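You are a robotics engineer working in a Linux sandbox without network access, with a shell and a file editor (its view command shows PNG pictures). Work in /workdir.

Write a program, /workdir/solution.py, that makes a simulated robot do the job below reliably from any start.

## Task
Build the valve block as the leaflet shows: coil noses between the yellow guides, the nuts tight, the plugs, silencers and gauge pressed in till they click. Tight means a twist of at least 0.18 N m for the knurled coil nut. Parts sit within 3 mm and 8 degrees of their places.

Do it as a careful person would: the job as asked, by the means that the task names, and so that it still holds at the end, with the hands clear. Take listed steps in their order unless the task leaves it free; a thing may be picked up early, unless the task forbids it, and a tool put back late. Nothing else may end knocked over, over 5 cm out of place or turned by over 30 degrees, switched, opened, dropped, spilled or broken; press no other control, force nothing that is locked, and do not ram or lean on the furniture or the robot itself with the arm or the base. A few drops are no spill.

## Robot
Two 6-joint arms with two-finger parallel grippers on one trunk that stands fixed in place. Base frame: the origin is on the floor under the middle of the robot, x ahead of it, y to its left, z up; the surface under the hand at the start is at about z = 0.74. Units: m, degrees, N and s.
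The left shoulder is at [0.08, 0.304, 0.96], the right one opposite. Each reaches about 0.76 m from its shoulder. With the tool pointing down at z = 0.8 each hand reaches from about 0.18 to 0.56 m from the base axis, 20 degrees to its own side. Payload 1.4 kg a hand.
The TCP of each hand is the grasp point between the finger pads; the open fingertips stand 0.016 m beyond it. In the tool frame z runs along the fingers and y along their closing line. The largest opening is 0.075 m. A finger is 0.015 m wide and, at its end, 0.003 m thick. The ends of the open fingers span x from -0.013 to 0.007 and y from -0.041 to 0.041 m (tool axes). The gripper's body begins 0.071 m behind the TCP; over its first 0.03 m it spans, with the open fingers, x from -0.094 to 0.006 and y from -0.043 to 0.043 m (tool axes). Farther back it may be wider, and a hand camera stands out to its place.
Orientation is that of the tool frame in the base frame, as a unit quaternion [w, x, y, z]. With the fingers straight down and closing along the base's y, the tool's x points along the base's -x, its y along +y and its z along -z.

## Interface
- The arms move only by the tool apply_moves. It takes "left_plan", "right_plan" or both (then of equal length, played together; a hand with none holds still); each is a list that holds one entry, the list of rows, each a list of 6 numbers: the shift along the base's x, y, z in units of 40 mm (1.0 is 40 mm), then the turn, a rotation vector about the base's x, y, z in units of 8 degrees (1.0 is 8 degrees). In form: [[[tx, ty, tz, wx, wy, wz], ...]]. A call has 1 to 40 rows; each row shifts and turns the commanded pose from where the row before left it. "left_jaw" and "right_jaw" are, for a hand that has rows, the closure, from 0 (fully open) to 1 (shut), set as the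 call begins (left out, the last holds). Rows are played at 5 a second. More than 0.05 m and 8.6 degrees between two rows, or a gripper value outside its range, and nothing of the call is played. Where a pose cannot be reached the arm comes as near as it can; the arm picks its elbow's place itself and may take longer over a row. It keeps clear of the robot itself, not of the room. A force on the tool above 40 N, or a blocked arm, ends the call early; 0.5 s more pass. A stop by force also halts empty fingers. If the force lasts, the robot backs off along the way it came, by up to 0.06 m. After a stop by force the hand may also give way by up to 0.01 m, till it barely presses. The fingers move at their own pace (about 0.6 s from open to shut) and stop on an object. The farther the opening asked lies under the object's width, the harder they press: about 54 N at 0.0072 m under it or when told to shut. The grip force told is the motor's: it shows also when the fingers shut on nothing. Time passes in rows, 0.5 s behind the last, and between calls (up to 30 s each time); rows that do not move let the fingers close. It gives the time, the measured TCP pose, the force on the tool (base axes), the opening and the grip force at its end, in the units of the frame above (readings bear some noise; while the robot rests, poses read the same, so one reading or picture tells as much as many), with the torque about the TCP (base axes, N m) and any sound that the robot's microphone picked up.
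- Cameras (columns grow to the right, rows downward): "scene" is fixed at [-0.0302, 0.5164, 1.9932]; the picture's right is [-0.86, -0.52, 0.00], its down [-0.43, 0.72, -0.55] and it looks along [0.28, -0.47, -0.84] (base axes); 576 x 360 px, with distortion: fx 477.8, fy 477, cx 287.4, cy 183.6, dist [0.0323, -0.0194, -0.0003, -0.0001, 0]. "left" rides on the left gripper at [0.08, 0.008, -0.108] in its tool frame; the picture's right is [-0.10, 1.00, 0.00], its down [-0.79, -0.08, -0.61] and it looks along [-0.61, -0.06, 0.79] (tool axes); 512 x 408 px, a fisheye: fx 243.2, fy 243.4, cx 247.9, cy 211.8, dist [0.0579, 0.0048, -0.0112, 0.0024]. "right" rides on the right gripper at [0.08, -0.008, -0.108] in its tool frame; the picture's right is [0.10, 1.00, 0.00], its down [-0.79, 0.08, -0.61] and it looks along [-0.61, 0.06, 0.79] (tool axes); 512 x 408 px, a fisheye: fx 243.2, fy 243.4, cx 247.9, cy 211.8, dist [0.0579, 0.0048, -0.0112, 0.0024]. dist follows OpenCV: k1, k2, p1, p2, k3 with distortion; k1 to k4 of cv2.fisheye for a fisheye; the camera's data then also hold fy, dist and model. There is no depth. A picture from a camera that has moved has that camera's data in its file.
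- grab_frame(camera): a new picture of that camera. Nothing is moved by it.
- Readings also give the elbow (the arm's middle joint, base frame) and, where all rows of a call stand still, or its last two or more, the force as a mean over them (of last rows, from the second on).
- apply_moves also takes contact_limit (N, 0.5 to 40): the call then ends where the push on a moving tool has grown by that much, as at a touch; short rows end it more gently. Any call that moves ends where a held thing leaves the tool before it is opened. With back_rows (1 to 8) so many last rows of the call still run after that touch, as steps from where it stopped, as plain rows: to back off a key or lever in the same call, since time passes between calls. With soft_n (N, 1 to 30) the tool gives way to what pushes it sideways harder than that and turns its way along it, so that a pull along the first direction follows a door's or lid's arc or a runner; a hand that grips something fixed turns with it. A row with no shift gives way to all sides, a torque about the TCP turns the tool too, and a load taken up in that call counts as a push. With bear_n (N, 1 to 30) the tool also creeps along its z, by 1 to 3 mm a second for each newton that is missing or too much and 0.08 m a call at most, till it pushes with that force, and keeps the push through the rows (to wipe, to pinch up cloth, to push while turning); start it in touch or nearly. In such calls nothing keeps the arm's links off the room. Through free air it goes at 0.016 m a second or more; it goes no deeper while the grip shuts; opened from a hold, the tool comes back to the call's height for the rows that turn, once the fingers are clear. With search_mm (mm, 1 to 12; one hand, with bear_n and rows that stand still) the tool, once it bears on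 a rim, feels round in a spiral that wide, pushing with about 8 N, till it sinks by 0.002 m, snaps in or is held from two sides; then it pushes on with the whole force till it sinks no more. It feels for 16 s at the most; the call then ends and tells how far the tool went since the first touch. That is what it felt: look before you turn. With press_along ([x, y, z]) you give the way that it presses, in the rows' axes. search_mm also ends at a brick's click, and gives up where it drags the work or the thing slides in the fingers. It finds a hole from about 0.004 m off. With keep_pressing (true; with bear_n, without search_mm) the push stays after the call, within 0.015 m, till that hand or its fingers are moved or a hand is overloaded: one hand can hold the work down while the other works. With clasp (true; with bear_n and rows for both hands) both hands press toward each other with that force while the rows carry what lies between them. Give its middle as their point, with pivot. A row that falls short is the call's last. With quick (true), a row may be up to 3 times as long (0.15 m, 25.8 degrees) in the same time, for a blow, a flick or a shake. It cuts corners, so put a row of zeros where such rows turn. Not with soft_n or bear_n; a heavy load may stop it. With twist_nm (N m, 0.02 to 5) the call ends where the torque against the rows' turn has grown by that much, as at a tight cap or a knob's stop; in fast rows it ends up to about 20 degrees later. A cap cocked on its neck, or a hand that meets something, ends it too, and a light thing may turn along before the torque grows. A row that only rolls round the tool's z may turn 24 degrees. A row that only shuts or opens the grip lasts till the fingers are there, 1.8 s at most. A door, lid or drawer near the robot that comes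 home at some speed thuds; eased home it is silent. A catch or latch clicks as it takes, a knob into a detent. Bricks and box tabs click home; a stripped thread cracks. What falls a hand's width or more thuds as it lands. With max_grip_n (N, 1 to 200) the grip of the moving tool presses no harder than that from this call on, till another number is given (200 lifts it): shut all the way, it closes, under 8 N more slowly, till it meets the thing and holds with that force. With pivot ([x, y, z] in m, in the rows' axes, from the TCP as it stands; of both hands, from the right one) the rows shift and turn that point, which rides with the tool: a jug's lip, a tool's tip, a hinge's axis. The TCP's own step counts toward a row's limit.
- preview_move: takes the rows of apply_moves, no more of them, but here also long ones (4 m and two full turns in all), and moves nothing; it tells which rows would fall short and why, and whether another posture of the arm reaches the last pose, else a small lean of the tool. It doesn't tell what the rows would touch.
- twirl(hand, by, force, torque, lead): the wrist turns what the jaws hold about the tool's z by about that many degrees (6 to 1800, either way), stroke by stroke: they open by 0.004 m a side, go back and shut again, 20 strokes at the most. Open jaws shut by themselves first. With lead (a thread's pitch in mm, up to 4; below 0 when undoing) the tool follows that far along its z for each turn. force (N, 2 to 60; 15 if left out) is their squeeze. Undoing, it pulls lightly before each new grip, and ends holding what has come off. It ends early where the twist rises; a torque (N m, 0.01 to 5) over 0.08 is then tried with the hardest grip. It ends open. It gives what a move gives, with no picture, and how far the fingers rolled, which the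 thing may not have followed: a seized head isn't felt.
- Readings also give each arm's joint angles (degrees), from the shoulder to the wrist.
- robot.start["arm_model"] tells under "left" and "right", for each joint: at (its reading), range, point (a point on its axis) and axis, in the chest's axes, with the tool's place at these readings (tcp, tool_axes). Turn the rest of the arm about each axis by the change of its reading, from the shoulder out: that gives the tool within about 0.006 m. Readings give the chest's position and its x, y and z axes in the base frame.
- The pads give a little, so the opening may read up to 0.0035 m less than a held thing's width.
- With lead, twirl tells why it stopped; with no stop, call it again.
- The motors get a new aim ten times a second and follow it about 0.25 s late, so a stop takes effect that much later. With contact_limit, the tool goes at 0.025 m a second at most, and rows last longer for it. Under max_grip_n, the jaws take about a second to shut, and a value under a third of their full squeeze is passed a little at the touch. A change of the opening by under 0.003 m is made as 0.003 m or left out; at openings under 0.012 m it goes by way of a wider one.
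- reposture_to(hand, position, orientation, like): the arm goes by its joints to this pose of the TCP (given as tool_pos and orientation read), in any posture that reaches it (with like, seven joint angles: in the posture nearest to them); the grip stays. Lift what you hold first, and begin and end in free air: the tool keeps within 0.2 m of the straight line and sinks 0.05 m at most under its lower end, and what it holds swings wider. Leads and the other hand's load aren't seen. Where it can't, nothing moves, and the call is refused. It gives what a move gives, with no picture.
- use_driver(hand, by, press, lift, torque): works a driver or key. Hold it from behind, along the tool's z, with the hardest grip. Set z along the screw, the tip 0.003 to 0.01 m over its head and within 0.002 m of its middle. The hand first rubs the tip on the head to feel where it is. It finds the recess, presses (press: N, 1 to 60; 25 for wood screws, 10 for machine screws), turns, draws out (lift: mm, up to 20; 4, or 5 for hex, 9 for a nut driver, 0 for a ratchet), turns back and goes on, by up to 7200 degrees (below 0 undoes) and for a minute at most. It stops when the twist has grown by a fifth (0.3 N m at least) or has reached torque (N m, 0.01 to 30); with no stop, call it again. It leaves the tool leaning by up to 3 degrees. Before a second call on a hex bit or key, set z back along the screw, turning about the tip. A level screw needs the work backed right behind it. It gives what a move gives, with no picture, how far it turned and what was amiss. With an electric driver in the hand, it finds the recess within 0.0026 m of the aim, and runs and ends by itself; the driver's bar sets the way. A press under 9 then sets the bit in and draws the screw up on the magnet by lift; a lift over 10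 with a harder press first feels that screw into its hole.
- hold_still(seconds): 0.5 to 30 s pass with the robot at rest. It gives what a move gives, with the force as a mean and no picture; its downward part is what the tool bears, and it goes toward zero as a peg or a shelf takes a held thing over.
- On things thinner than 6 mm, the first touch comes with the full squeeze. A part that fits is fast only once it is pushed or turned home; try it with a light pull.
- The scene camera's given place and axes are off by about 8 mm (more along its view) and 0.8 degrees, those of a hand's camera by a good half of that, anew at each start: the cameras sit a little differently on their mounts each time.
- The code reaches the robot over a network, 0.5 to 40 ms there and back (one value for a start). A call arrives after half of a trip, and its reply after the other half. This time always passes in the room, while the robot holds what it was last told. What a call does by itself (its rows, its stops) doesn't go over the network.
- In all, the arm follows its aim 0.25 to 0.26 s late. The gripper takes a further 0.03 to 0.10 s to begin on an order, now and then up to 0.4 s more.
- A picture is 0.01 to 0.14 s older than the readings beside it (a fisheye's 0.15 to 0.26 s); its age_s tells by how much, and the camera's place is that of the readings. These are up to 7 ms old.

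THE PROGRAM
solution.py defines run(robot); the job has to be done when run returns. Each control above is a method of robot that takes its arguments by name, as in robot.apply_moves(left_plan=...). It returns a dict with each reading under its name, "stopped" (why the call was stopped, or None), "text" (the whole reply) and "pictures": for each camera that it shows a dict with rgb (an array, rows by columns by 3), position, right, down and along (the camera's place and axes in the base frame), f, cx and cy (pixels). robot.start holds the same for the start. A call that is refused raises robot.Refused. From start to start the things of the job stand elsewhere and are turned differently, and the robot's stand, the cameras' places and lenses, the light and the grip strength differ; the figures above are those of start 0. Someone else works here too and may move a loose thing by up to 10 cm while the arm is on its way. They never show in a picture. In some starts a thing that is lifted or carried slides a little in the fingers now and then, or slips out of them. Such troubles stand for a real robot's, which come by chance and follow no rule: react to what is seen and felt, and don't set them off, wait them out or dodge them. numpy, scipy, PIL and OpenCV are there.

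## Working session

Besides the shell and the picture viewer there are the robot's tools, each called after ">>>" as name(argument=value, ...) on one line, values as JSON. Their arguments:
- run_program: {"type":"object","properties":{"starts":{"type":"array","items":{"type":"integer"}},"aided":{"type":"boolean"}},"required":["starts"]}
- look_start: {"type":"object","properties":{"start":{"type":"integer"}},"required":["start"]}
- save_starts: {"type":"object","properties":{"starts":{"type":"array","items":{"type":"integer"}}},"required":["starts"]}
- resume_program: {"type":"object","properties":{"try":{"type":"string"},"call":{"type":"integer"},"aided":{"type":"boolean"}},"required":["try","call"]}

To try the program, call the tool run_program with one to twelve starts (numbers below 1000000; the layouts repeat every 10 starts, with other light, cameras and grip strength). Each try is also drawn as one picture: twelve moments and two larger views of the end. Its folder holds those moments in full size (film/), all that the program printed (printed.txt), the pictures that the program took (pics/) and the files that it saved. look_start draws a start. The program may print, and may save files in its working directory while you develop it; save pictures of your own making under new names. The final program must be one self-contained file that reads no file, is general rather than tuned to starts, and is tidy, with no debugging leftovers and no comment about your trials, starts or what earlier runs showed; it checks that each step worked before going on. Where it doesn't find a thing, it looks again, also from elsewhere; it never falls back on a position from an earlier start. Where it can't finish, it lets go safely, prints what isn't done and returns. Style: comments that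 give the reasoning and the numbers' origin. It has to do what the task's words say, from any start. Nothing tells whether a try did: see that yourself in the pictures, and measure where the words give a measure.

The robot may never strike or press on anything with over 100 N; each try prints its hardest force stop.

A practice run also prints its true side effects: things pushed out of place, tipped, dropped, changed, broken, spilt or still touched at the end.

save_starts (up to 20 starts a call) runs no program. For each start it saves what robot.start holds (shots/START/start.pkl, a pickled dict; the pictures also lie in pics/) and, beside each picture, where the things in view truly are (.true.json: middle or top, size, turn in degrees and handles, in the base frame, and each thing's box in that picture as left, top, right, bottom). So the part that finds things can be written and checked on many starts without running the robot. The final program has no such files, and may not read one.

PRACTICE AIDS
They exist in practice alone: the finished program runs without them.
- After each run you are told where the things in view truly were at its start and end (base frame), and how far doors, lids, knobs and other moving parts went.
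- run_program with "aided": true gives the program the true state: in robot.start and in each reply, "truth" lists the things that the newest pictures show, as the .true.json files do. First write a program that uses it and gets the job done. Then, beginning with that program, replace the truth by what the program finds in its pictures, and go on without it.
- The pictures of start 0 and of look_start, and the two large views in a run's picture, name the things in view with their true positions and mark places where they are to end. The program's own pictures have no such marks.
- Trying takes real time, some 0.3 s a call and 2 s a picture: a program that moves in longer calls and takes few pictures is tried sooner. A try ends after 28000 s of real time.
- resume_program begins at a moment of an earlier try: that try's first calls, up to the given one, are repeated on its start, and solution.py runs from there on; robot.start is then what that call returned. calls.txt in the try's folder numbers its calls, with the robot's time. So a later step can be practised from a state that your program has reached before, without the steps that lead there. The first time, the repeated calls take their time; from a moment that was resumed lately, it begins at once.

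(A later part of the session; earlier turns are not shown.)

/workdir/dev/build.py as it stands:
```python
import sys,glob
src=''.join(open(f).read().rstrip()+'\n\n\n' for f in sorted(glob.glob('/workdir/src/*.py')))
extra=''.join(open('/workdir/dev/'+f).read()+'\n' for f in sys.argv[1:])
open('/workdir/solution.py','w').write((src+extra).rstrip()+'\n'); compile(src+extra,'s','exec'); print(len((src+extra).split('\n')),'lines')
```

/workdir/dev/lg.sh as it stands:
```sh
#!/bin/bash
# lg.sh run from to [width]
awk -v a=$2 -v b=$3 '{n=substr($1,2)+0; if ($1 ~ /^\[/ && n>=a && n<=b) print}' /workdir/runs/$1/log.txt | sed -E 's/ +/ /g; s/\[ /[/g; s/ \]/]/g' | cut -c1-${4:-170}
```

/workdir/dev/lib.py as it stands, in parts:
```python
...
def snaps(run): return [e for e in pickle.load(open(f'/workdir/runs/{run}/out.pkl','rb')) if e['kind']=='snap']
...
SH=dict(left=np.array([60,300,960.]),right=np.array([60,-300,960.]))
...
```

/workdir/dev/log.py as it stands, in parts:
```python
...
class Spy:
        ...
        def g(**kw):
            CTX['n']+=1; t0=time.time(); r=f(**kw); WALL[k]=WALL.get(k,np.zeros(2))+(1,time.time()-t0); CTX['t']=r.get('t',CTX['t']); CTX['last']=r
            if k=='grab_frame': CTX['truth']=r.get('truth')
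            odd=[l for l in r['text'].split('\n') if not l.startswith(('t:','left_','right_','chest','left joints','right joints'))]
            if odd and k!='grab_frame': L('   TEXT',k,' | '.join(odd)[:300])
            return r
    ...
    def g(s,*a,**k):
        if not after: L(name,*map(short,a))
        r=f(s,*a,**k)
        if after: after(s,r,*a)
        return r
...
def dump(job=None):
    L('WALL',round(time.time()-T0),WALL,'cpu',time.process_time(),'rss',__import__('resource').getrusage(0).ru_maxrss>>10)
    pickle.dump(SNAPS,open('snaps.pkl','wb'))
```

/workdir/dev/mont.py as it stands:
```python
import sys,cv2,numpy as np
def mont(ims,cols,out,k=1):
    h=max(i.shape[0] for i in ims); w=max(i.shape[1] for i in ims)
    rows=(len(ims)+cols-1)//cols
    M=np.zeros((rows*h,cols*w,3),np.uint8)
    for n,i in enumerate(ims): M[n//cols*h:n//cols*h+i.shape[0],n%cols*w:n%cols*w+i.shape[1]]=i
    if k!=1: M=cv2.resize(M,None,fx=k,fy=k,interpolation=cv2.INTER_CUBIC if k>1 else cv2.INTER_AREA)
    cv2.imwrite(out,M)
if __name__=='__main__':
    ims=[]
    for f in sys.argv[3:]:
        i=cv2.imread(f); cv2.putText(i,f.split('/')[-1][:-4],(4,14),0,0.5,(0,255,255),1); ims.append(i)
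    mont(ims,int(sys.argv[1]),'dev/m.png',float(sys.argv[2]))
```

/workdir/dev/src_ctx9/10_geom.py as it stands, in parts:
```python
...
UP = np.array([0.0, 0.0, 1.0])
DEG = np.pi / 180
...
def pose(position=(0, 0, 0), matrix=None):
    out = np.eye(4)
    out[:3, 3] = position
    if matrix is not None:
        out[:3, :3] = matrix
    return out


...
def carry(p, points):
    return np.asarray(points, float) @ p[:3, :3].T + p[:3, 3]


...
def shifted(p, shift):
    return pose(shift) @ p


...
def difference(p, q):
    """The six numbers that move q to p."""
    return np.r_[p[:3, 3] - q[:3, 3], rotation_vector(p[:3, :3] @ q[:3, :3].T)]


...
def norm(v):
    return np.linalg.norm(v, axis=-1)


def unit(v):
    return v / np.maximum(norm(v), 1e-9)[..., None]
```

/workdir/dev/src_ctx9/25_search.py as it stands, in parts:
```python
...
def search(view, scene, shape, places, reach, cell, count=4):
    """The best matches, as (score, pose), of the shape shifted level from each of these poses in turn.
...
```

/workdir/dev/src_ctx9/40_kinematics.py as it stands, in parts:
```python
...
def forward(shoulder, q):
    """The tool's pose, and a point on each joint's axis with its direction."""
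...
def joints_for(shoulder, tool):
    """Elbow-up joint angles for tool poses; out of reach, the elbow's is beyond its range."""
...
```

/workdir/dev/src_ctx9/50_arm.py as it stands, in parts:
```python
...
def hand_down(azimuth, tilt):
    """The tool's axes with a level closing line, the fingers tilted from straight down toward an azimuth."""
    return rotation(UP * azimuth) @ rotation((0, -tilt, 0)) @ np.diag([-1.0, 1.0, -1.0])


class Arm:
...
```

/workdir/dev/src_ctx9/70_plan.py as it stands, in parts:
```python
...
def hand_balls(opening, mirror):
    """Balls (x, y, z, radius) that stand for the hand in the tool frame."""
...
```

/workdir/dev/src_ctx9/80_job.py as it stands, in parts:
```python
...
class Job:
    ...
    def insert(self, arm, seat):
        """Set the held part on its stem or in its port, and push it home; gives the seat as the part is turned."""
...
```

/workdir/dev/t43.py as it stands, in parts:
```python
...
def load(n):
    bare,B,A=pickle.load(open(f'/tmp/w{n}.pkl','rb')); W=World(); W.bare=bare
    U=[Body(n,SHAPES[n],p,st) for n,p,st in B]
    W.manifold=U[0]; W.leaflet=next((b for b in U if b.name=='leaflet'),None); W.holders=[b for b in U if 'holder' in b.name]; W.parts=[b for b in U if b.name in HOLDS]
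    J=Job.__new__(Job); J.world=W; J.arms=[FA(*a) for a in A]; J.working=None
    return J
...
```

```bash
cd /workdir && dev/lg.sh 019_start22 368 380 330 | grep -v "stops so far"; grep -l "out of reach" runs/*/log.txt; grep -h "out of reach" runs/01[0-9]*/log.txt | sed -E 's/.*\(row [0-9]+: //; s/; short.*//' | sort | uniq -c; cat > dev/t51.py <<'E'
import sys; sys.path.insert(0,'/workdir/dev')
from lib import *
import pickle
S=pickle.load(open('/workdir/runs/019_start22/snaps.pkl','rb'))
for s in S:
    if 370<=s['n']<=383: print(s['n'],s['side'],(s['q']/DEG).round(1),s['tool'][:3,3].round(), s['tool'][:3,2].round(2))
E
cd dev && python3 t51.py; cat lib.py | head -30
```

```text
[368 864] play r 4 foot [-30.8 -12.1 -20.6] lean [6. 2.2] yaw 0.5 F [-0.6 0.8 -0.1] w 26.0
[369 866] play r 4 foot [-31.4 -12.5 -20.2] lean [6.4 2.4] yaw 0.0 F [0.2 -0.5 -1.7] w 26.0
[370 867] play r 4 foot [-31. -13.1 -19.5] lean [6.3 2.3] yaw -0.1 F [-0.7 0. -2.2] w 26.0
[371 868] play r 4 foot [-30.9 -13.1 -19.5] lean [6.3 2.3] yaw -0.1 F [-0.3 0.5 -1.] w 26.0
[372 870] play r 4 foot [-31.5 -12.6 -19.1] lean [6.4 2.4] yaw 0.4 F [-0.5 -0.3 0.4] w 26.0
[373 871] TEXT apply_moves right hand out of reach, approached as far as the arm can: row 1 (row 1: the arm would meet the robot's body; short by 0.021 m and 4.0 degrees)
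[373 871] TROUBLE the part slipped out of the fingers 
[373 871] recover
[374 872] TEXT apply_moves right hand out of reach, approached as far as the arm can: row 1 (row 1: the arm would meet the robot's body; short by 0.011 m and 2.0 degrees)
[374 872] play r 1 tool [307.4 -230. 787.7] F [-0.1 -0.2 0.5] w 10.9
[375 873] TEXT apply_moves right hand out of reach, approached as far as the arm can: row 1 (row 1: the arm would meet the robot's body; short by 0.007 m and 0.0 degrees)
[375 873] play r 6 tool [307.4 -230.1 787.7] F [0.5 -1. 0.4] w 10.9
[375 873] fit_part plug [367. -220. 781.]
[375 873] fetch plug [367. -220. 781.]
[375 873] hunt plug
[375 873] look_at 240 0
[376 874] TEXT apply_moves right hand out of reach, approached as far as the arm can: row 1 (row 1: the arm would meet the robot's body; short by 0.007 m and 0.0 degrees)
[376 874] play r 20 tool [305.5 -230.1 781.9] F [1.3 -1.6 -2.2] w 75.0
[377 874] look ma0.64/734 seen 0 sh-1.00 tool [306.6 -231. 782.7] ERR [-38.4 -15. -30.6] tilt 5 TRUE [-0.7 -0.1 4.] yaw -179 
[377 874] examine plug 
[377 874] look_at 190 50 30
[378 880] TEXT apply_moves right hand out of reach, approached as far as the arm can: row 1 (row 1: the arm would meet the robot's body; short by 0.022 m and 8.0 degrees)
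[378 880] play r 22 tool [306.5 -231.4 782.5] F [-0.3 -0.1 0.5] w 75.0
[379 880] look ma0.63/730 seen 0 sh-1.00 tool [306.5 -231. 782.1] ERR [-38.4 -15. -30.6] tilt 5 TRUE [-0.7 -0.1 4.] yaw -179 
[379 880] look_at 190 -50 30
[380 881] TEXT apply_moves right hand out of reach, approached as far as the arm can: row 1 (row 1: the arm would meet the robot's body; short by 0.007 m and 8.0 degrees)
[380 881] play r 24 tool [306.5 -231. 782.1] F [-0.2 0.2 0.8] w 75.0
runs/018_start23/log.txt
runs/019_start22/log.txt
     20 the arm would meet the robot's body
377 right [ 21.9   6.  156.5 -13.7 -14.3  20.1] [ 307. -231.  783.] [ 0.55 -0.08 -0.83]
379 right [ 21.8   6.  156.6 -13.8 -14.3  20.2] [ 307. -231.  782.] [ 0.55 -0.08 -0.83]
381 right [ 21.9   6.  156.6 -13.8 -14.4  20.2] [ 307. -231.  782.] [ 0.55 -0.08 -0.83]
383 right [ 21.9   6.  156.6 -13.8 -14.4  20.2] [ 307. -231.  782.] [ 0.55 -0.08 -0.83]
import sys,glob,pickle,time,os
sys.path.insert(0,'/workdir/dev')
for f in sorted(glob.glob('/workdir/src/*.py')): exec(compile(open(f).read(),f,'exec'))
from mont import mont
np.set_printoptions(precision=2,suppress=True,linewidth=200)
def draw(view,bodies,scene=None,k=2,crop=None):
    im=cv2.resize(np.clip(view.rgb,0,255).astype(np.uint8)[:,:,::-1],None,fx=k,fy=k,interpolation=cv2.INTER_CUBIC).copy()
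    for b in bodies:
        l,a,st,_=visible_edges(view,b,scene or bodies)
        for p,s in zip(view.project(carry(b.pose,l)),st):
            q=(p+.5)*k-.5; cv2.circle(im,(int(q[0]*16),int(q[1]*16)),12,(0,0,255) if norm(s)>0 else (0,255,0),-1,cv2.LINE_AA,4)
    if crop: im=im[crop[1]*k:crop[3]*k,crop[0]*k:crop[2]*k]
    return im
def snaps(run): return [e for e in pickle.load(open(f'/workdir/runs/{run}/out.pkl','rb')) if e['kind']=='snap']
def read(r,side):
    q=r[side+'_orientation']; return pose(1000*np.array(r[side+'_tool_pos']),Rotation.from_quat([*q[1:],q[0]]).as_matrix())
SH=dict(left=np.array([60,300,960.]),right=np.array([60,-300,960.]))
D6=np.array([1,1,1,1/DEG,1/DEG,1/DEG])
NM={'fittings holder':'fittings holder','solenoid holder':'solenoid holder','indicator plug':'plug','silencer':'silencer','pressure gauge':'gauge','solenoid coil':'coil','knurled coil nut':'nut','valve manifold':'manifold'}
def truth_bodies(things):
    out=[];seen=set()
    for t in things:
        k=(t['name'],tuple(t['centre']))
        if k in seen or t['name'] not in NM: continue
        seen.add(k); n=NM[t['name']]; p=upright(t['centre'][0]*1e3,t['centre'][1]*1e3,740 if 'holder' in n or n=='manifold' else 750,t['yaw']*DEG)
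        if n=='coil': p=p@pose((0,6,0))
        out.append(Body(n,SHAPES[n],p))
    return out
```

```bash
cd /workdir && dev/lg.sh 019_start22 335 368 250 | grep -v "stops so far"; grep -n "out of reach" -B6 runs/018_start23/log.txt | cut -c1-220 | head -30
```

```text
[335 792] play r 12 tool [401.9 -18.5 823.1] F [0.4 1.3 -0.1] w 75.0
[336 792] look ma1.00/4 seen 0 sh-1.00 tool [401.8 -18.7 823.] ERR [-0.1 0.5 -0.7] tilt 90 
[336 792] look_at 190 -50 30
[337 796] play r 15 tool [389. -5.9 820.9] F [2.3 0.8 -1.5] w 75.0
[338 796] look ma0.58/414 seen 0 sh-1.00 tool [388.4 -6.8 820.8] ERR [-0.1 0.5 -0.7] tilt 90 
[338 796] look_at 190 0 5
[339 800] play r 15 tool [417.1 2.8 828.2] F [-1.1 -0.3 0.7] w 75.0
[340 800] look so0.83/133 nu0.88/48 ma0.68/357 seen 1 sh-1.00 tool [417.6 4.4 828.1] ERR [-0.1 0.5 -0.7] tilt 90 
[340 800] MAKEOUT 0.81 [411.8 -12.9 751.3] up [-1. 0. 0.] ERR [0.4 -0.9 0.3] tilt 90
[340 800] HUNTED plug [411.8 -12.9 750.3] up [-1. -0. -0.] ERR [0.4 -0.9 -0.7] tilt 90
[340 800] take right plug w15.4 tilt45 [424. -20. 750.]
[341 825] play r 15 tool [398.4 -7.8 824.4] F [0.4 1.3 -0.4] w 26.4
[342 825] look so0.69/154 co0.89/79 nu0.58/48 pl0.86/58 ma0.70/1134 seen 3 sh0.86 tool [396.9 -8.1 823.2] ERR [0. -0.8 -0.3] tilt 90 
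[343 828] play r 7 tool [398. -6.4 791.] F [-0.5 -0.5 1.1] w 26.4
[344 828] look co0.86/7 nu0.68/78 pl0.72/58 ma0.64/894 so0.74/145 seen 3 sh0.72 tool [398.3 -7.1 790.4] ERR [0.6 -0.8 -0.3] tilt 90 
[345 830] play r 7 tool [398.2 -6.6 772.6] F [-2.1 -3. 6.8] w 26.4
[346 830] look nu0.58/57 pl0.81/86 ma0.66/773 so0.80/104 seen 3 sh0.81 tool [398.1 -6. 773.2] ERR [0.2 -1.2 0.3] tilt 90 
[347 832] play r 4 tool [398.8 -5.5 773.3] F [-0.5 0.9 7.3] w 26.4
[348 833] play r 4 tool [398.7 -6. 773.5] F [-0.4 2.6 7.] w 26.4
[349 834] play r 4 tool [398.8 -5.7 773.6] F [-0.4 1.5 7.9] w 26.4
[350 836] play r 4 tool [399. -5.6 773.5] F [-2.1 0.5 8.4] w 26.4
[351 837] play r 4 tool [399.2 -5.4 773.4] F [-2.1 1.6 7.7] w 26.4
[352 838] play r 1 tool [396.7 -6. 773.9] F [-1.3 -2.1 2.8] w 14.9
[353 840] play r 8 tool [396.3 -6.9 794.2] F [1. 1.3 -1.6] w 14.9
[353 840] insert right [367. -220. 781.]
[353 840] carry_to right [367. -220. 781.] 22.3 0
[354 848] play r 36 foot [0.3 -1.6 21.9] lean [-0.3 -0.1] yaw -0.1 F [-0.6 0.1 1.5] w 14.9
[355 848] look ma0.70/679 seen 1 sh0.76 foot [-0.1 -1.3 23.2] lean [-1.4 -0.] yaw -0.1 ERR [1.3 -1.2 0.2] tilt 2 TRUE [-1.7 -0.1 23.] yaw -179 grip [4.3 0.2 37.6]
[356 850] play r 7 foot [-2.8 -2.9 10.7] lean [-0. 0.1] yaw -0.1 F [-0.9 0.7 0.4] w 14.9
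[357 850] look ma0.68/604 seen 1 sh0.77 foot [-3. -3.1 10.5] lean [-0.5 0.2] yaw -0.1 ERR [1.5 -1.8 0.5] tilt 1 TRUE [-4.7 -1.2 10.] yaw -179 grip [4.1 0. 37.4]
[358 851] play r 4 foot [-1.9 -0.8 9.7] lean [-0.1 -0.1] yaw 0.0 F [-1.7 0.1 0.] w 14.9
[359 853] play r 4 foot [-0.9 -0.7 9.9] lean [-0.1 -0.] yaw 0.0 F [-2.2 0.6 0.6] w 14.9
[360 854] play r 4 foot [-1.2 -1. 10.] lean [-0. -0.] yaw 0.0 F [-0.8 -0.5 -1.2] w 14.9
[361 855] play r 4 foot [-1.6 -0. 10.] lean [0.1 0.] yaw 0.1 F [-0.8 0.9 -0.6] w 14.9
[362 857] play r 4 foot [-1.6 -0. 10.] lean [0.1 0.] yaw 0.1 F [0. -0.7 -0.1] w 14.9
[362 857] press [345. -218. 817.] 20
[363 858] TEXT apply_moves right hand out of reach, approached as far as the arm can: row 6 (row 6: the arm would meet the robot's body; short by 0.008 m and 2.0 degrees)
[363 858] play r 16 foot [-1.9 -0.2 4.4] lean [-0.2 -0.5] yaw -0.2 F [-3. -0.3 7.8] w 14.9
[363 858] press [345. -218. 811.] 14
[364 860] TEXT apply_moves right hand out of reach, approached as far as the arm can: row 4 (row 4: the arm would meet the robot's body; short by 0.017 m and 3.0 degrees)
[364 860] play r 13 foot [-1. 0.1 1.2] lean [-0.5 -0.3] yaw 0.2 F [-5.7 -0.5 15.] w 14.9
[364 860] press [345. -218. 811.] 20
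[365 861] TEXT apply_moves right hand out of reach, approached as far as the arm can: row 2 (row 2: the arm would meet the robot's body; short by 0.004 m and 1.0 degrees)
[365 861] play r 14 foot [-1.1 0.5 1.] lean [-0.1 -0.1] yaw 0.4 F [-7.8 -0.9 14.9] w 14.9
[365 861] press [345. -218. 811.] 26
[366 862] TEXT apply_moves right hand out of reach, approached as far as the arm can: row 2 (row 2: the arm would meet the robot's body; short by 0.009 m and 2.0 degrees)
[366 862] play r 15 foot [-0.8 0.1 1.1] lean [-0.3 -0.1] yaw 0.1 F [-6.7 -0.9 15.4] w 14.9
[367 863] play r 1 foot [-26.8 -11.1 -15.2] lean [4.4 2.1] yaw 0.1 F [-1.2 -1. 2.5] w 26.0
[368 864] play r 4 foot [-30.8 -12.1 -20.6] lean [6. 2.2] yaw 0.5 F [-0.6 0.8 -0.1] w 26.0
787-[497 1176] hunt gauge
788-[497 1176] look_at  240 0
789-[498 1180]   play r 19 tool [ 307.4 -242.7  886.5] F [1.4 0.2 0. ] w 74.5
790-[499 1180]   look ma0.24/235 seen 0 sh-1.00 tool [ 307.4 -242.7  893.6]  ERR [-1.1  4.1  0.5] tilt 180  
791-[499 1180] examine gauge 
792-[499 1180] look_at  190 50 30
793:[500 1186]    TEXT apply_moves right hand out of reach, approached as far as the arm can: row 15 (row 15: the arm would meet the robot's body; short by 0.005 m and 4.0 degrees)
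```

```bash
cd /workdir && python3 -c "
import cv2
im=cv2.imread('start0/pics/000_scene.png'); cv2.imwrite('dev/m.png',cv2.resize(im,None,fx=2,fy=2,interpolation=cv2.INTER_CUBIC))"; sed -n 793,800p runs/018_start23/log.txt | cut -c1-220; cat src/45_hand.py | head -40
```

```text
[500 1186]    TEXT apply_moves right hand out of reach, approached as far as the arm can: row 15 (row 15: the arm would meet the robot's body; short by 0.005 m and 4.0 degrees)
[500 1186]   play r 17 tool [ 204.2 -306.   967.6] F [ 1.2 -0.4  1.6] w 74.5
[501 1186]   look ma0.61/725 seen 0 sh-1.00 tool [ 204.2 -306.1  967.5]  ERR [-1.1  4.1  0.5] tilt 180  
[501 1186] look_at  190 -50 30
[502 1191]   play r 23 tool [ 227.5 -128.2  839.3] F [-0.2  0.1  1.1] w 74.5
[503 1191]   look ma0.16/43 seen 0 sh-1.00 tool [ 227.5 -128.2  839.3]  ERR [-1.1  4.1  0.5] tilt 180  
[503 1191] look_at  190 0 5
[504 1193]   play r 4 tool [ 226.9 -128.7  837.7] F [0.2 0.6 0. ] w 74.5
# ---------------------------------------------------------------------------
# The hand as its own camera sees it.  Figures are the right hand's, in the tool
# frame, measured from pictures at several openings; the left is its mirror image.
# ---------------------------------------------------------------------------

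FULL_OPENING = 75.0
# Corners of a finger, with y counted outward from its pad.
TIP, KNEE = np.array([7.38, 2.73, 15.5]), np.array([7.4, 7.51, -11.66])
HIP, ROOT = np.array([7.87, 24.48, -53.9]), np.array([9.97, 22.57, -62.22])
BACK_TIP, BACK_ROOT = np.array([-4.98, -0.46, 13.19]), np.array([-52.25, 2.36, -38.28])
# Edges of the open gripper's rack and housing that show between the fingers.
HOUSING_EDGES = np.array([[[9.38, -6.39, -64.82], [9.21, -24.59, -64.69]],
                          [[7.45, -2.67, -73.77], [5.51, -2.5, -70.16]],
                          [[1.01, 9.33, -70.64], [1.96, -1.84, -71.12]]])


def on_finger(points, opening, finger):
    return (np.asarray(points, float) + (0, opening / 2, 0)) * (1, finger, 1)


def between(a, b, count):
    return a + np.linspace(0, 1, count)[:, None] * (np.asarray(b) - a)


def hand_outline(mirror):
    """Points on the open hand's outline, with directions such that the dark side is the same."""
    lines = [(*edge, count, 1) for edge, count in zip(HOUSING_EDGES, (8, 4, 6))]
    for finger in (1, -1):
        tip, knee, hip, root, back, heel = on_finger([TIP, KNEE, HIP, ROOT, BACK_TIP, BACK_ROOT], FULL_OPENING, finger)
        lines += [(tip, knee, 8, -finger), (knee, hip, 10, -finger), (hip, root, 3, -finger),
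                  (0.85 * heel + 0.15 * back, back, 12, -finger)]
    flip = np.array([1, mirror, 1])
    return (np.vstack([between(a, b, count + 2)[1:-1] for a, b, count, _ in lines]) * flip,
            np.vstack([np.tile(unit(b - a) * sense * mirror, (count, 1)) for a, b, count, sense in lines]) * flip)


def find_mount(pictures, nominal, mirror):
    """The camera's true pose in the tool frame, from where the open fingers show in its pictures."""
    views = [View(picture) for picture in pictures]
    points, along = hand_outline(mirror)
```

View /workdir/dev/m.png

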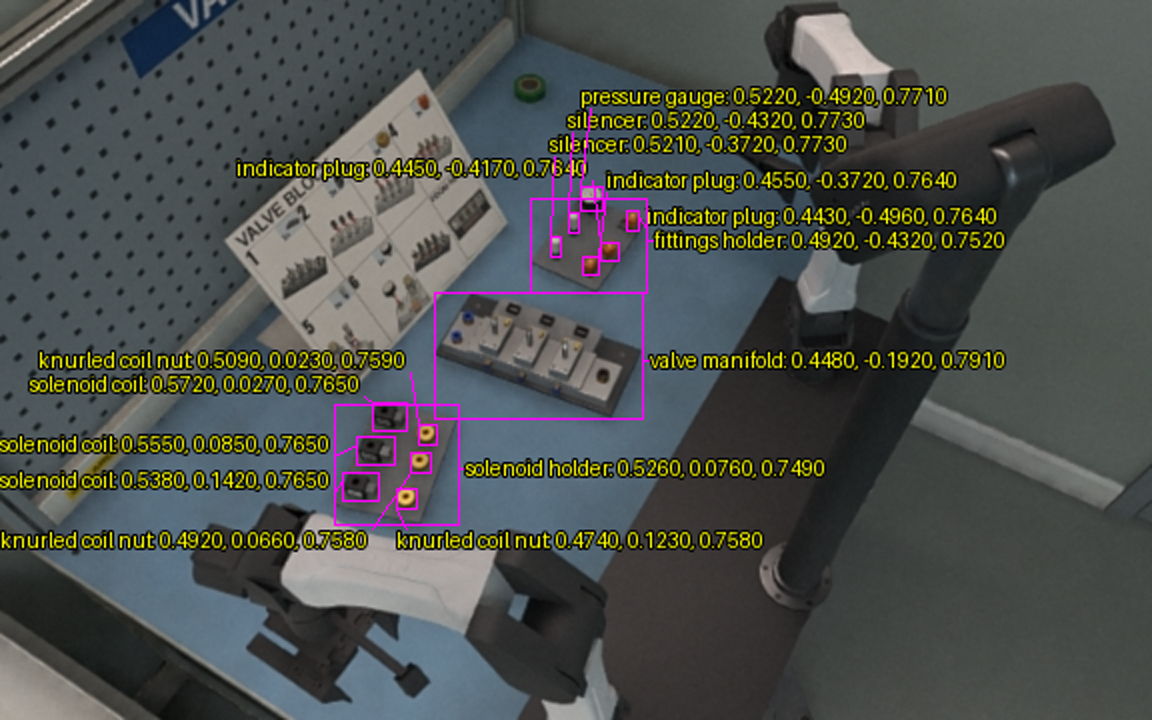

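```bash
cd /workdir && cat > dev/xf.py <<'E'
import pickle,re
def run(robot):
    out=[]; rng=np.random.default_rng(1)
    arm=Arm(robot,'right'); T0=arm.reading
    for k in range(330):
        y=rng.uniform(-480,60); z=rng.uniform(690,1000); tilt=rng.uniform(-10,60)*DEG
        az=np.arctan2(y+300,300)+rng.uniform(-75,75)*DEG
        R=hand_down(az,tilt); A=pose((400,y,z),R)
        if k%3==2: A=pose((rng.uniform(150,330),y,1020),R); step=np.array([0,0,-8.])
        else: step=np.array([-7.,0,0])
        rows=[(difference(A,T0)/np.repeat([40,8*DEG],3)).tolist()]+[[*(step/40),0,0,0]]*39
        try: r=robot.preview_move(right_plan=[rows]); out.append((A,step,r['text']))
        except robot.Refused as e: out.append((A,step,'REFUSED '+str(e)))
    pickle.dump(out,open('out.pkl','wb'))
    for o in out[:3]: print(o[2][:500])
E
python3 dev/build.py xf.py
```

```text
2166 lines
```

>>> run_program(starts=[22], aided=true)

```text
start 22: the program ran to its end; ended at 5 s after 331 calls; force stops 0; side effects: none; picture: runs/020_start22/film.png
truly, at the start (base frame, m): valve manifold middle [0.439, -0.182, 0.791], turned -2.0 degrees; solenoid coil middle [0.453, 0.282, 0.765], turned -66.0 degrees; solenoid coil middle [0.477, 0.227, 0.765], turned -66.0 degrees; solenoid coil middle [0.502, 0.172, 0.765], turned -66.0 degrees; knurled coil nut middle [0.393, 0.255, 0.758], turned -66.0 degrees; knurled coil nut middle [0.403, 0.189, 0.758], turned 56.0 degrees; knurled coil nut middle [0.425, 0.133, 0.758], turned 112.0 degrees; indicator plug middle [0.432, -0.316, 0.764], turned -80.0 degrees; indicator plug middle [0.442, -0.375, 0.764], turned -80.0 degrees; indicator plug middle [0.452, -0.434, 0.764], turned -80.0 degrees; silencer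 middle [0.497, -0.305, 0.773], turned -80.0 degrees; silencer middle [0.507, -0.364, 0.773], turned -80.0 degrees; pressure gauge middle [0.517, -0.423, 0.771], turned -80.0 degrees; fittings holder middle [0.477, -0.369, 0.752], turned -80.0 degrees; solenoid holder middle [0.45, 0.215, 0.749], turned -66.0 degrees
truly, at the end (base frame, m): valve manifold middle [0.439, -0.182, 0.791], turned -2.0 degrees; solenoid coil middle [0.453, 0.282, 0.765], turned -66.0 degrees; solenoid coil middle [0.477, 0.227, 0.765], turned -66.0 degrees; solenoid coil middle [0.502, 0.172, 0.765], turned -66.0 degrees; knurled coil nut middle [0.393, 0.255, 0.758], turned -66.0 degrees; knurled coil nut middle [0.403, 0.189, 0.758], turned 56.0 degrees; knurled coil nut middle [0.425, 0.133, 0.758], turned 112.0 degrees; indicator plug middle [0.432, -0.316, 0.764], turned -80.0 degrees; indicator plug middle [0.442, -0.375, 0.764], turned -80.0 degrees; indicator plug middle [0.452, -0.434, 0.764], turned -80.0 degrees; silencer middle [0.497, -0.305, 0.773], turned -80.0 degrees; silencer middle [0.507, -0.364, 0.773], turned -80.0 degrees; pressure gauge middle [0.517, -0.423, 0.771], turned -80.0 degrees; fittings holder middle [0.477, -0.369, 0.752], turned -80.0 degrees; solenoid holder middle [0.45, 0.215, 0.749], turned -66.0 degrees
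every row is in reach
right hand would fall short: row 13, 14, 15, 16, 17, 18, 19, 20, 21, 22, 23, 24, 25, 26, 27, 28, 29, 30, 31, 32, 33, 34, 35, 36, 37, 38, 39, 40 (row 13: the arm would meet the robot's body; short by 0.006 m and 0.0 degrees; no clear posture reaches the last pose from here)
right hand would fall short: row 6, 7, 8, 9, 10, 11, 12, 13, 14, 15, 16, 17, 18, 19, 20, 21, 22, 23, 24, 25, 26, 27, 28, 29, 30, 31, 32, 33, 34, 35, 36, 37, 38, 39, 40 (row 6: the arm would meet the robot's body; short by 0.006 m and 0.0 degrees; no clear posture reaches the last pose from here)
```

```bash
cd /workdir && cat > dev/t52.py <<'E'
from lib import *
import re,collections
O=pickle.load(open('/workdir/runs/020_start22/out.pkl','rb'))
why=collections.Counter(); B=[]
sh=SH['right']
for A,step,t in O:
    m=re.search(r'\(row (\d+): ([^;]*); short by ([\d.]+) m and ([\d.]+)',t)
    if not m: why[t[:30]]+=1; continue
    why[m[2][:50]]+=1
    if 'body' in m[2] and int(m[1])>1:
        k=int(m[1])-1; T=shifted(A,step*k-unit(step)*1e3*float(m[3]))
        q=joints_for(sh,T); _,pts,_=forward(sh,q)
        cam=carry(T,(80,-8,-108)); B.append((T,q,cam,pts,step,float(m[4])))
print(why)
pickle.dump(B,open('body.pkl','wb'))
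for T,q,cam,pts,step,a in sorted(B,key=lambda b:b[2][2])[::3]:
    print('x' if step[0] else 'z',T[:3,3].round(),'cam',cam.round(),'wrist',pts[4].round(),'kn',pts[3].round(),'q',(q/DEG).round(),a)
E
cd dev && python3 t52.py | sed -E 's/\. +/ /g; s/ +/ /g'
```

```text
Counter({"the arm would meet the robot's body": 216, 'every row is in reach': 81, 'joint 4 at its end (1 is at the shoulder)': 25, 'joint 6 at its end (1 is at the shoulder)': 4, 'joint 4, 6 at its end (1 is at the shoulder)': 2, 'joint 3 at its end (1 is at the shoulder)': 2})
x [331 -71 704.] cam [197 -64 697.] wrist [217 -58 833.] kn [195 -93 894.] q [ 57 46 139 -39 -48 48.] 0.0
x [ 257 -418 729.] cam [ 141 -485 718.] wrist [ 152 -471 854.] kn [ 150 -468 928.] q [-62 34 154 -11 58 -87.] 0.0
x [314 13 736.] cam [184 -20 725.] wrist [198 -9 861.] kn [176 -56 914.] q [ 65 42 135 -41 -43 35.] 0.0
x [ 269 -459 731.] cam [ 137 -439 748.] wrist [ 181 -440 878.] kn [ 150 -404 934.] q [-49 31 167 -58 26 -28.] 0.0
x [ 268 -170 731.] cam [ 161 -246 762.] wrist [ 206 -209 886.] kn [ 165 -234 943.] q [ 32 27 170 -58 -0 0.] 0.0
x [ 246 -200 740.] cam [166 -95 769.] wrist [ 203 -136 894.] kn [ 214 -124 966.] q [ 49 26 145 22 -40 109.] 0.0
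x [ 309 -178 789.] cam [ 176 -198 776.] wrist [ 190 -188 912.] kn [ 145 -227 957.] q [ 41 20 173 -66 -30 20.] 0.0
x [ 306 -326 761.] cam [ 190 -391 783.] wrist [ 231 -362 911.] kn [ 192 -348 972.] q [-20 13 167 -34 30 -37.] 0.0
x [ 219 -240 709.] cam [ 183 -341 791.] wrist [ 218 -243 881.] kn [ 204 -248 954.] q [ 20 23 164 -18 11 -45.] 0.0
x [ 323 -261 783.] cam [ 190 -274 798.] wrist [ 232 -265 928.] kn [ 179 -276 979.] q [ 12 7 171 -45 -7 6.] 0.0
x [ 272 -243 705.] cam [ 189 -201 802.] wrist [ 292 -255 875.] kn [ 285 -257 949.] q [ 11 30 146 -1 -5 42.] 0.0
x [ 269 -256 701.] cam [ 188 -229 805.] wrist [ 302 -270 868.] kn [ 299 -271 942.] q [ 7 33 143 2 -1 30.] 0.0
x [ 194 -392 697.] cam [ 158 -452 812.] wrist [ 230 -344 859.] kn [ 233 -345 932.] q [-15 32 158 -7 -5 -67.] 0.0
x [228 -52 697.] cam [ 184 -102 814.] wrist [276 -9 856.] kn [282 -2 929.] q [ 53 50 108 30 1 12.] 0.0
x [225 -34 709.] cam [259 -99 822.] wrist [206 17 872.] kn [207 19 946.] q [ 65 44 114 25 -2 -46.] 0.0
x [ 307 -374 765.] cam [ 190 -360 830.] wrist [ 278 -368 935.] kn [ 249 -359 1002.] q [-17 11 152 -8 3 -6.] 0.0
x [ 322 -312 821.] cam [ 191 -283 834.] wrist [ 232 -286 965.] kn [ 179 -290 1016.] q [ 5 -11 168 -23 -15 14.] 0.0
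x [ 255 -144 726.] cam [ 188 -180 837.] wrist [ 301 -125 890.] kn [ 303 -123 964.] q [ 36 34 128 20 0 14.] 0.0
x [ 307 -273 846.] cam [ 192 -202 842.] wrist [ 216 -209 977.] kn [ 183 -229 1041.] q [ 30 -13 161 0 -48 51.] 0.0
x [ 231 -123 741.] cam [ 241 -205 848.] wrist [230 -83 908.] kn [229 -84 982.] q [ 52 27 134 18 1 -39.] 0.0
x [ 293 -395 776.] cam [ 187 -361 851.] wrist [ 280 -390 947.] kn [ 257 -380 1017.] q [-22 10 148 3 0 -1.] 0.0
x [ 313 -218 807.] cam [ 193 -259 852.] wrist [ 260 -232 969.] kn [ 221 -245 1031.] q [ 19 -3 156 -7 -2 3.] 0.0
x [295 -54 784.] cam [183 -31 855.] wrist [275 -49 954.] kn [ 267 -58 1027.] q [ 49 25 121 24 -20 63.] 0.0
z [ 230 -213 766.] cam [ 178 -296 858.] wrist [ 238 -202 937.] kn [ 228 -207 1010.] q [ 29 8 153 10 4 -24.] 0.0
x [319 -88 840.] cam [ 192 -129 860.] wrist [ 235 -109 988.] kn [ 203 -144 1045.] q [ 47 3 146 -9 -23 25.] 0.0
z [ 225 -272 747.] cam [ 163 -235 861.] wrist [ 269 -306 909.] kn [ 274 -306 983.] q [ -2 19 149 16 2 36.] 0.0
z [ 282 -263 852.] cam [ 189 -167 862.] wrist [ 219 -189 994.] kn [ 212 -194 1067.] q [ 35 -8 149 32 -49 81.] 0.0
z [177 -78 874.] cam [ 184 -212 863.] wrist [ 176 -196 999.] kn [ 135 -232 1049.] q [ 42 -29 167 -6 39 -30.] 0.0
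z [ 202 -429 768.] cam [ 146 -353 863.] wrist [ 212 -446 939.] kn [ 205 -439 1012.] q [-44 9 151 12 -2 15.] 0.0
x [ 250 -352 840.] cam [ 167 -249 865.] wrist [ 204 -287 992.] kn [ 173 -290 1059.] q [ 5 -27 163 18 -36 52.] 0.0
z [ 304 -303 847.] cam [ 175 -271 866.] wrist [ 221 -277 995.] kn [ 172 -284 1050.] q [ 8 -24 165 -3 -18 19.] 0.0
z [ 201 -457 805.] cam [ 143 -353 866.] wrist [ 187 -427 973.] kn [ 165 -404 1040.] q [-45 -11 160 6 -9 18.] 0.0
x [ 252 -408 847.] cam [ 161 -311 867.] wrist [ 197 -342 995.] kn [ 152 -328 1052.] q [-17 -32 167 5 -23 25.] 0.0
x [ 234 -287 802.] cam [ 205 -400 868.] wrist [ 225 -313 971.] kn [ 217 -312 1045.] q [ -4 -9 157 26 23 -75.] 0.0
z [270 45 863.] cam [142 3 869.] wrist [ 172 19 1002.] kn [ 158 -21 1062.] q [ 71 16 124 5 -40 43.] 0.0
z [ 223 -215 875.] cam [ 97 -167 869.] wrist [ 120 -169 1005.] kn [ 119 -169 1079.] q [ 66 -21 155 45 -56 89.] 0.0
x [ 201 -284 759.] cam [ 129 -309 870.] wrist [ 249 -273 924.] kn [ 252 -272 998.] q [ 8 11 153 17 -0 -5.] 0.0
x [ 233 -274 808.] cam [ 180 -168 872.] wrist [ 221 -246 977.] kn [ 219 -246 1051.] q [ 19 -8 155 32 -25 86.] 0.0
x [ 245 -191 825.] cam [ 130 -241 875.] wrist [ 198 -208 989.] kn [ 166 -229 1053.] q [ 34 -20 162 7 -7 12.] 0.0
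x [205 -48 793.] cam [104 -23 879.] wrist [208 -48 965.] kn [ 206 -52 1039.] q [ 60 18 128 30 -14 78.] 0.0
x [255 -57 768.] cam [ 285 -122 882.] wrist [237 -3 930.] kn [ 239 1 1004.] q [ 59 34 114 35 -4 -49.] 0.0
x [ 188 -254 772.] cam [ 127 -236 891.] wrist [ 251 -280 930.] kn [ 261 -279 1003.] q [ 6 11 151 25 4 29.] 0.0
x [ 188 -398 862.] cam [ 74 -460 898.] wrist [ 127 -426 1020.] kn [ 126 -424 1094.] q [-62 -24 153 49 38 -86.] 0.0
x [188 48 804.] cam [ 94 55 900.] wrist [209 45 974.] kn [ 208 43 1048.] q [ 67 32 104 42 -7 76.] 0.0
x [ 222 -112 826.] cam [ 179 -215 902.] wrist [ 216 -124 998.] kn [ 201 -141 1068.] q [ 48 -1 143 19 5 -14.] 0.0
x [ 160 -441 883.] cam [ 127 -313 908.] wrist [ 145 -363 1035.] kn [ 111 -338 1096.] q [-37 -52 162 36 -27 34.] 0.0
x [ 208 -379 812.] cam [ 139 -439 910.] wrist [ 229 -363 981.] kn [ 225 -362 1055.] q [-21 -7 152 32 5 -57.] 0.0
x [ 183 -204 805.] cam [ 108 -227 914.] wrist [ 229 -194 970.] kn [ 230 -194 1044.] q [ 32 1 149 31 0 21.] 0.0
z [ 189 -383 830.] cam [ 91 -414 916.] wrist [ 193 -382 1002.] kn [ 182 -375 1075.] q [-32 -20 156 35 9 -44.] 0.0
x [ 162 -392 906.] cam [ 29 -408 919.] wrist [ 69 -398 1050.] kn [ 68 -395 1124.] q [-85 -41 153 66 48 -87.] 0.0
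x [ 182 -179 821.] cam [ 94 -175 923.] wrist [ 213 -183 990.] kn [ 210 -185 1064.] q [ 37 -6 149 34 -3 45.] 0.0
x [201 53 874.] cam [275 -46 927.] wrist [ 226 15 1040.] kn [ 217 -3 1111.] q [ 62 18 108 37 26 -57.] 0.0
z [ 189 -194 877.] cam [ 147 -311 929.] wrist [ 171 -237 1042.] kn [ 143 -252 1109.] q [ 30 -40 156 39 18 -33.] 0.0
x [ 201 -262 849.] cam [ 129 -338 933.] wrist [ 202 -261 1021.] kn [ 185 -266 1093.] q [ 15 -27 155 39 7 -26.] 0.0
x [ 133 -142 939.] cam [ 138 -276 942.] wrist [ 131 -246 1075.] kn [ 94 -274 1133.] q [ 38 -59 154 46 38 -37.] 0.0
x [189 -54 846.] cam [102 -28 945.] wrist [ 214 -64 1015.] kn [ 213 -65 1089.] q [ 57 10 125 44 -6 78.] 0.0
x [ 189 -432 863.] cam [ 103 -486 952.] wrist [ 197 -428 1034.] kn [ 193 -425 1108.] q [-43 -14 143 47 11 -70.] 0.0
x [ 251 -380 955.] cam [ 117 -372 959.] wrist [ 148 -368 1092.] kn [ 105 -334 1142.] q [-37 -54 152 35 24 -20.] 0.0
x [212 -65 853.] cam [ 244 -139 960.] wrist [ 199 -24 1019.] kn [ 199 -25 1093.] q [ 63 15 118 47 0 -45.] 0.0
x [ 135 -154 888.] cam [ 131 -267 962.] wrist [ 133 -170 1059.] kn [ 122 -191 1129.] q [ 61 -32 148 45 8 -22.] 0.0
x [ 146 -174 969.] cam [ 137 -309 966.] wrist [ 132 -284 1101.] kn [ 101 -291 1167.] q [ 13 -57 146 65 50 -58.] 0.0
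x [ 218 -243 886.] cam [ 137 -314 967.] wrist [ 214 -246 1058.] kn [ 194 -253 1129.] q [ 19 -27 146 45 5 -17.] 0.0
x [131 -33 980.] cam [ 14 -98 971.] wrist [ 27 -83 1106.] kn [ 31 -113 1174.] q [ 99 -18 130 43 -54 61.] 0.0
x [ 275 -236 947.] cam [ 150 -278 976.] wrist [ 202 -256 1101.] kn [ 155 -270 1157.] q [ 17 -41 145 34 -2 2.] 0.0
x [ 279 -276 961.] cam [ 147 -283 985.] wrist [ 197 -275 1112.] kn [ 147 -284 1166.] q [ 10 -44 144 37 -7 8.] 0.0
z [ 188 -108 875.] cam [ 131 -151 989.] wrist [ 237 -78 1037.] kn [ 241 -74 1111.] q [ 51 9 120 55 2 20.] 0.0
x [ 212 -392 913.] cam [ 134 -315 992.] wrist [ 207 -386 1085.] kn [ 188 -375 1156.] q [-30 -27 140 51 -6 18.] 0.0
x [ 161 -304 912.] cam [ 76 -359 1001.] wrist [ 167 -300 1084.] kn [ 153 -300 1157.] q [ -0 -43 146 66 6 -28.] 0.0
z [ 209 -183 986.] cam [ 95 -250 1011.] wrist [ 138 -220 1138.] kn [ 104 -255 1193.] q [ 46 -50 139 49 -13 14.] 0.0
x [ 148 -364 906.] cam [ 74 -391 1015.] wrist [ 193 -353 1071.] kn [ 194 -353 1145.] q [-22 -28 143 66 -1 -36.] 0.0
z [ 162 -398 939.] cam [ 104 -310 1023.] wrist [ 162 -398 1111.] kn [ 149 -385 1182.] q [-44 -34 137 63 -4 17.] 0.0
z [ 172 -370 978.] cam [ 58 -328 1036.] wrist [ 136 -354 1145.] kn [ 108 -334 1211.] q [-35 -49 135 67 5 -10.] 0.0
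```

```bash
cd /workdir && cat > dev/t53.py <<'E'
from lib import *
from scipy.optimize import least_squares
B=pickle.load(open('body.pkl','rb')); sh=SH['right']
T=np.array([b[0] for b in B]); Q=np.array([b[1] for b in B]); P=np.array([b[3] for b in B])
def gaps(p,T,P):
    px,pz,py,rb,zb,ru=p
    balls=hand_balls(75,1); pts=balls[:,:3]@np.swapaxes(T[:,:3,:3],1,2)+T[:,None,:3,3]
    d=np.stack([pts[...,0]-px,pts[...,2]-pz,np.abs(pts[...,1])-py],-1)
    plate=norm(np.maximum(d,0))+np.minimum(d.max(-1),0)
    def seg(a,b):
        t=np.clip(((pts-a)*(b-a)).sum(-1)/((b-a)**2).sum(-1),0,1); return norm(pts-a-t[...,None]*(b-a))
    base=seg(sh*(1,1,0)+UP*800,sh*(1,1,0)+UP*zb)-rb
    up=seg(P[:,None,1],P[:,None,2])-ru
    return np.stack([(g-balls[:,3]).min(1) for g in (plate,base,up)],1)
r=least_squares(lambda p:gaps(p,T,P).min(1),[165,845,400,50,960,45],loss='soft_l1',f_scale=5)
print(r.x); g=gaps(r.x,T,P); e=g.min(1)
for k in range(3):
    m=g.argmin(1)==k; print(k,m.sum(),np.percentile(e[m],[0,5,25,50,75,95,100]))
for i in np.argsort(-e)[:14]: print(g[i].round(),T[i][:3,3].round(),B[i][2].round(),P[i][4].round(),P[i][3].round(),(Q[i]/DEG).round())
print()
for i in np.argsort(e)[:8]: print(g[i].round(),T[i][:3,3].round(),B[i][2].round(),P[i][4].round(),P[i][3].round(),(Q[i]/DEG).round())
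E
cd dev && python3 t53.py | sed -E 's/\. +/ /g; s/ +/ /g'
```

```text
[161.04 850.96 420.42 39.86 962.61 40.02]
0 172 [-52.33 -21.4 -4.55 -0.72 5.1 12.06 95.05]
1 4 [-2.19 -1.88 -0.66 0.43 1.06 1.16 1.18]
2 40 [-9.39 -7.99 -3.17 -0.01 2.99 9.87 12.08]
[ 95 141 121.] [131 -33 980.] [ 14 -98 971.] [ 27 -83 1106.] [ 31 -113 1174.] [ 99 -18 130 43 -54 61.]
[ 87 191 160.] [145 -13 956.] [ 11 -16 961.] [ 43 -9 1094.] [ 43 -1 1168.] [ 93 7 109 70 -51 98.]
[ 54 226 178.] [146 30 942.] [ 13 17 930.] [ 27 25 1066.] [ 27 32 1140.] [ 96 16 105 65 -58 96.]
[ 25 245 192.] [243 -8 820.] [273 -73 933.] [225 46 982.] [ 227 49 1056.] [ 64 34 99 50 -3 -44.]
[ 24 101 113.] [ 319 -398 699.] [ 216 -311 705.] [ 246 -329 838.] [ 195 -321 890.] [ -9 51 163 -79 -26 24.]
[21 31 36.] [ 237 -189 866.] [ 108 -212 894.] [ 161 -198 1020.] [ 132 -228 1081.] [ 45 -35 161 20 -24 31.]
[ 21 213 193.] [240 -22 797.] [ 266 -111 894.] [235 1 967.] [ 232 -4 1041.] [ 60 27 114 33 5 -41.]
[15 75 81.] [ 175 -469 797.] [ 187 -362 877.] [ 176 -464 969.] [ 167 -451 1041.] [-55 -2 152 18 -12 45.]
[ 14 196 175.] [221 -46 833.] [ 261 -133 928.] [ 214 -28 1004.] [ 211 -34 1078.] [ 60 16 120 38 6 -49.]
[97 32 12.] [ 150 -230 964.] [ 91 -148 1053.] [ 154 -237 1136.] [ 155 -236 1210.] [ 34 -36 132 85 -12 93.]
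[38 13 11.] [ 268 -292 869.] [ 141 -274 910.] [ 208 -280 1030.] [ 167 -285 1091.] [ 8 -34 158 22 -11 16.]
[ 11 255 218.] [230 56 703.] [294 -62 716.] [270 -29 847.] [249 -55 913.] [ 52 46 125 -17 41 -53.]
[108 29 10.] [ 138 -222 975.] [ 50 -187 1072.] [ 157 -231 1146.] [ 153 -234 1220.] [ 35 -36 129 83 -7 61.]
[56 26 10.] [ 204 -288 922.] [ 145 -405 951.] [ 166 -353 1076.] [ 162 -351 1150.] [-27 -36 145 68 41 -85.]

[-52 47 75.] [ 263 -331 706.] [ 142 -368 752.] [ 209 -344 869.] [ 174 -334 933.] [-16 33 171 -54 16 -25.]
[-34 251 216.] [292 20 704.] [160 -5 718.] [200 8 849.] [185 -25 913.] [ 66 45 127 -22 -39 47.]
[-34 50 88.] [ 287 -253 723.] [ 160 -241 767.] [ 230 -244 885.] [ 194 -256 948.] [ 18 25 167 -43 -15 23.]
[-33 145 135.] [ 292 -135 762.] [ 161 -103 754.] [ 182 -101 889.] [ 168 -124 958.] [ 58 25 152 -18 -54 64.]
[-32 47 81.] [ 268 -170 731.] [ 161 -246 762.] [ 206 -209 886.] [ 165 -234 943.] [ 32 27 170 -58 -0 0.]
[-32 164 160.] [269 -14 735.] [162 -95 743.] [186 -69 875.] [ 160 -116 926.] [ 61 35 150 -52 -21 19.]
[-27 216 209.] [225 -34 709.] [259 -99 822.] [206 17 872.] [207 19 946.] [ 65 44 114 25 -2 -46.]
[-25 215 190.] [291 -65 756.] [169 -10 768.] [207 -21 899.] [207 -22 973.] [ 62 34 124 21 -48 89.]
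```

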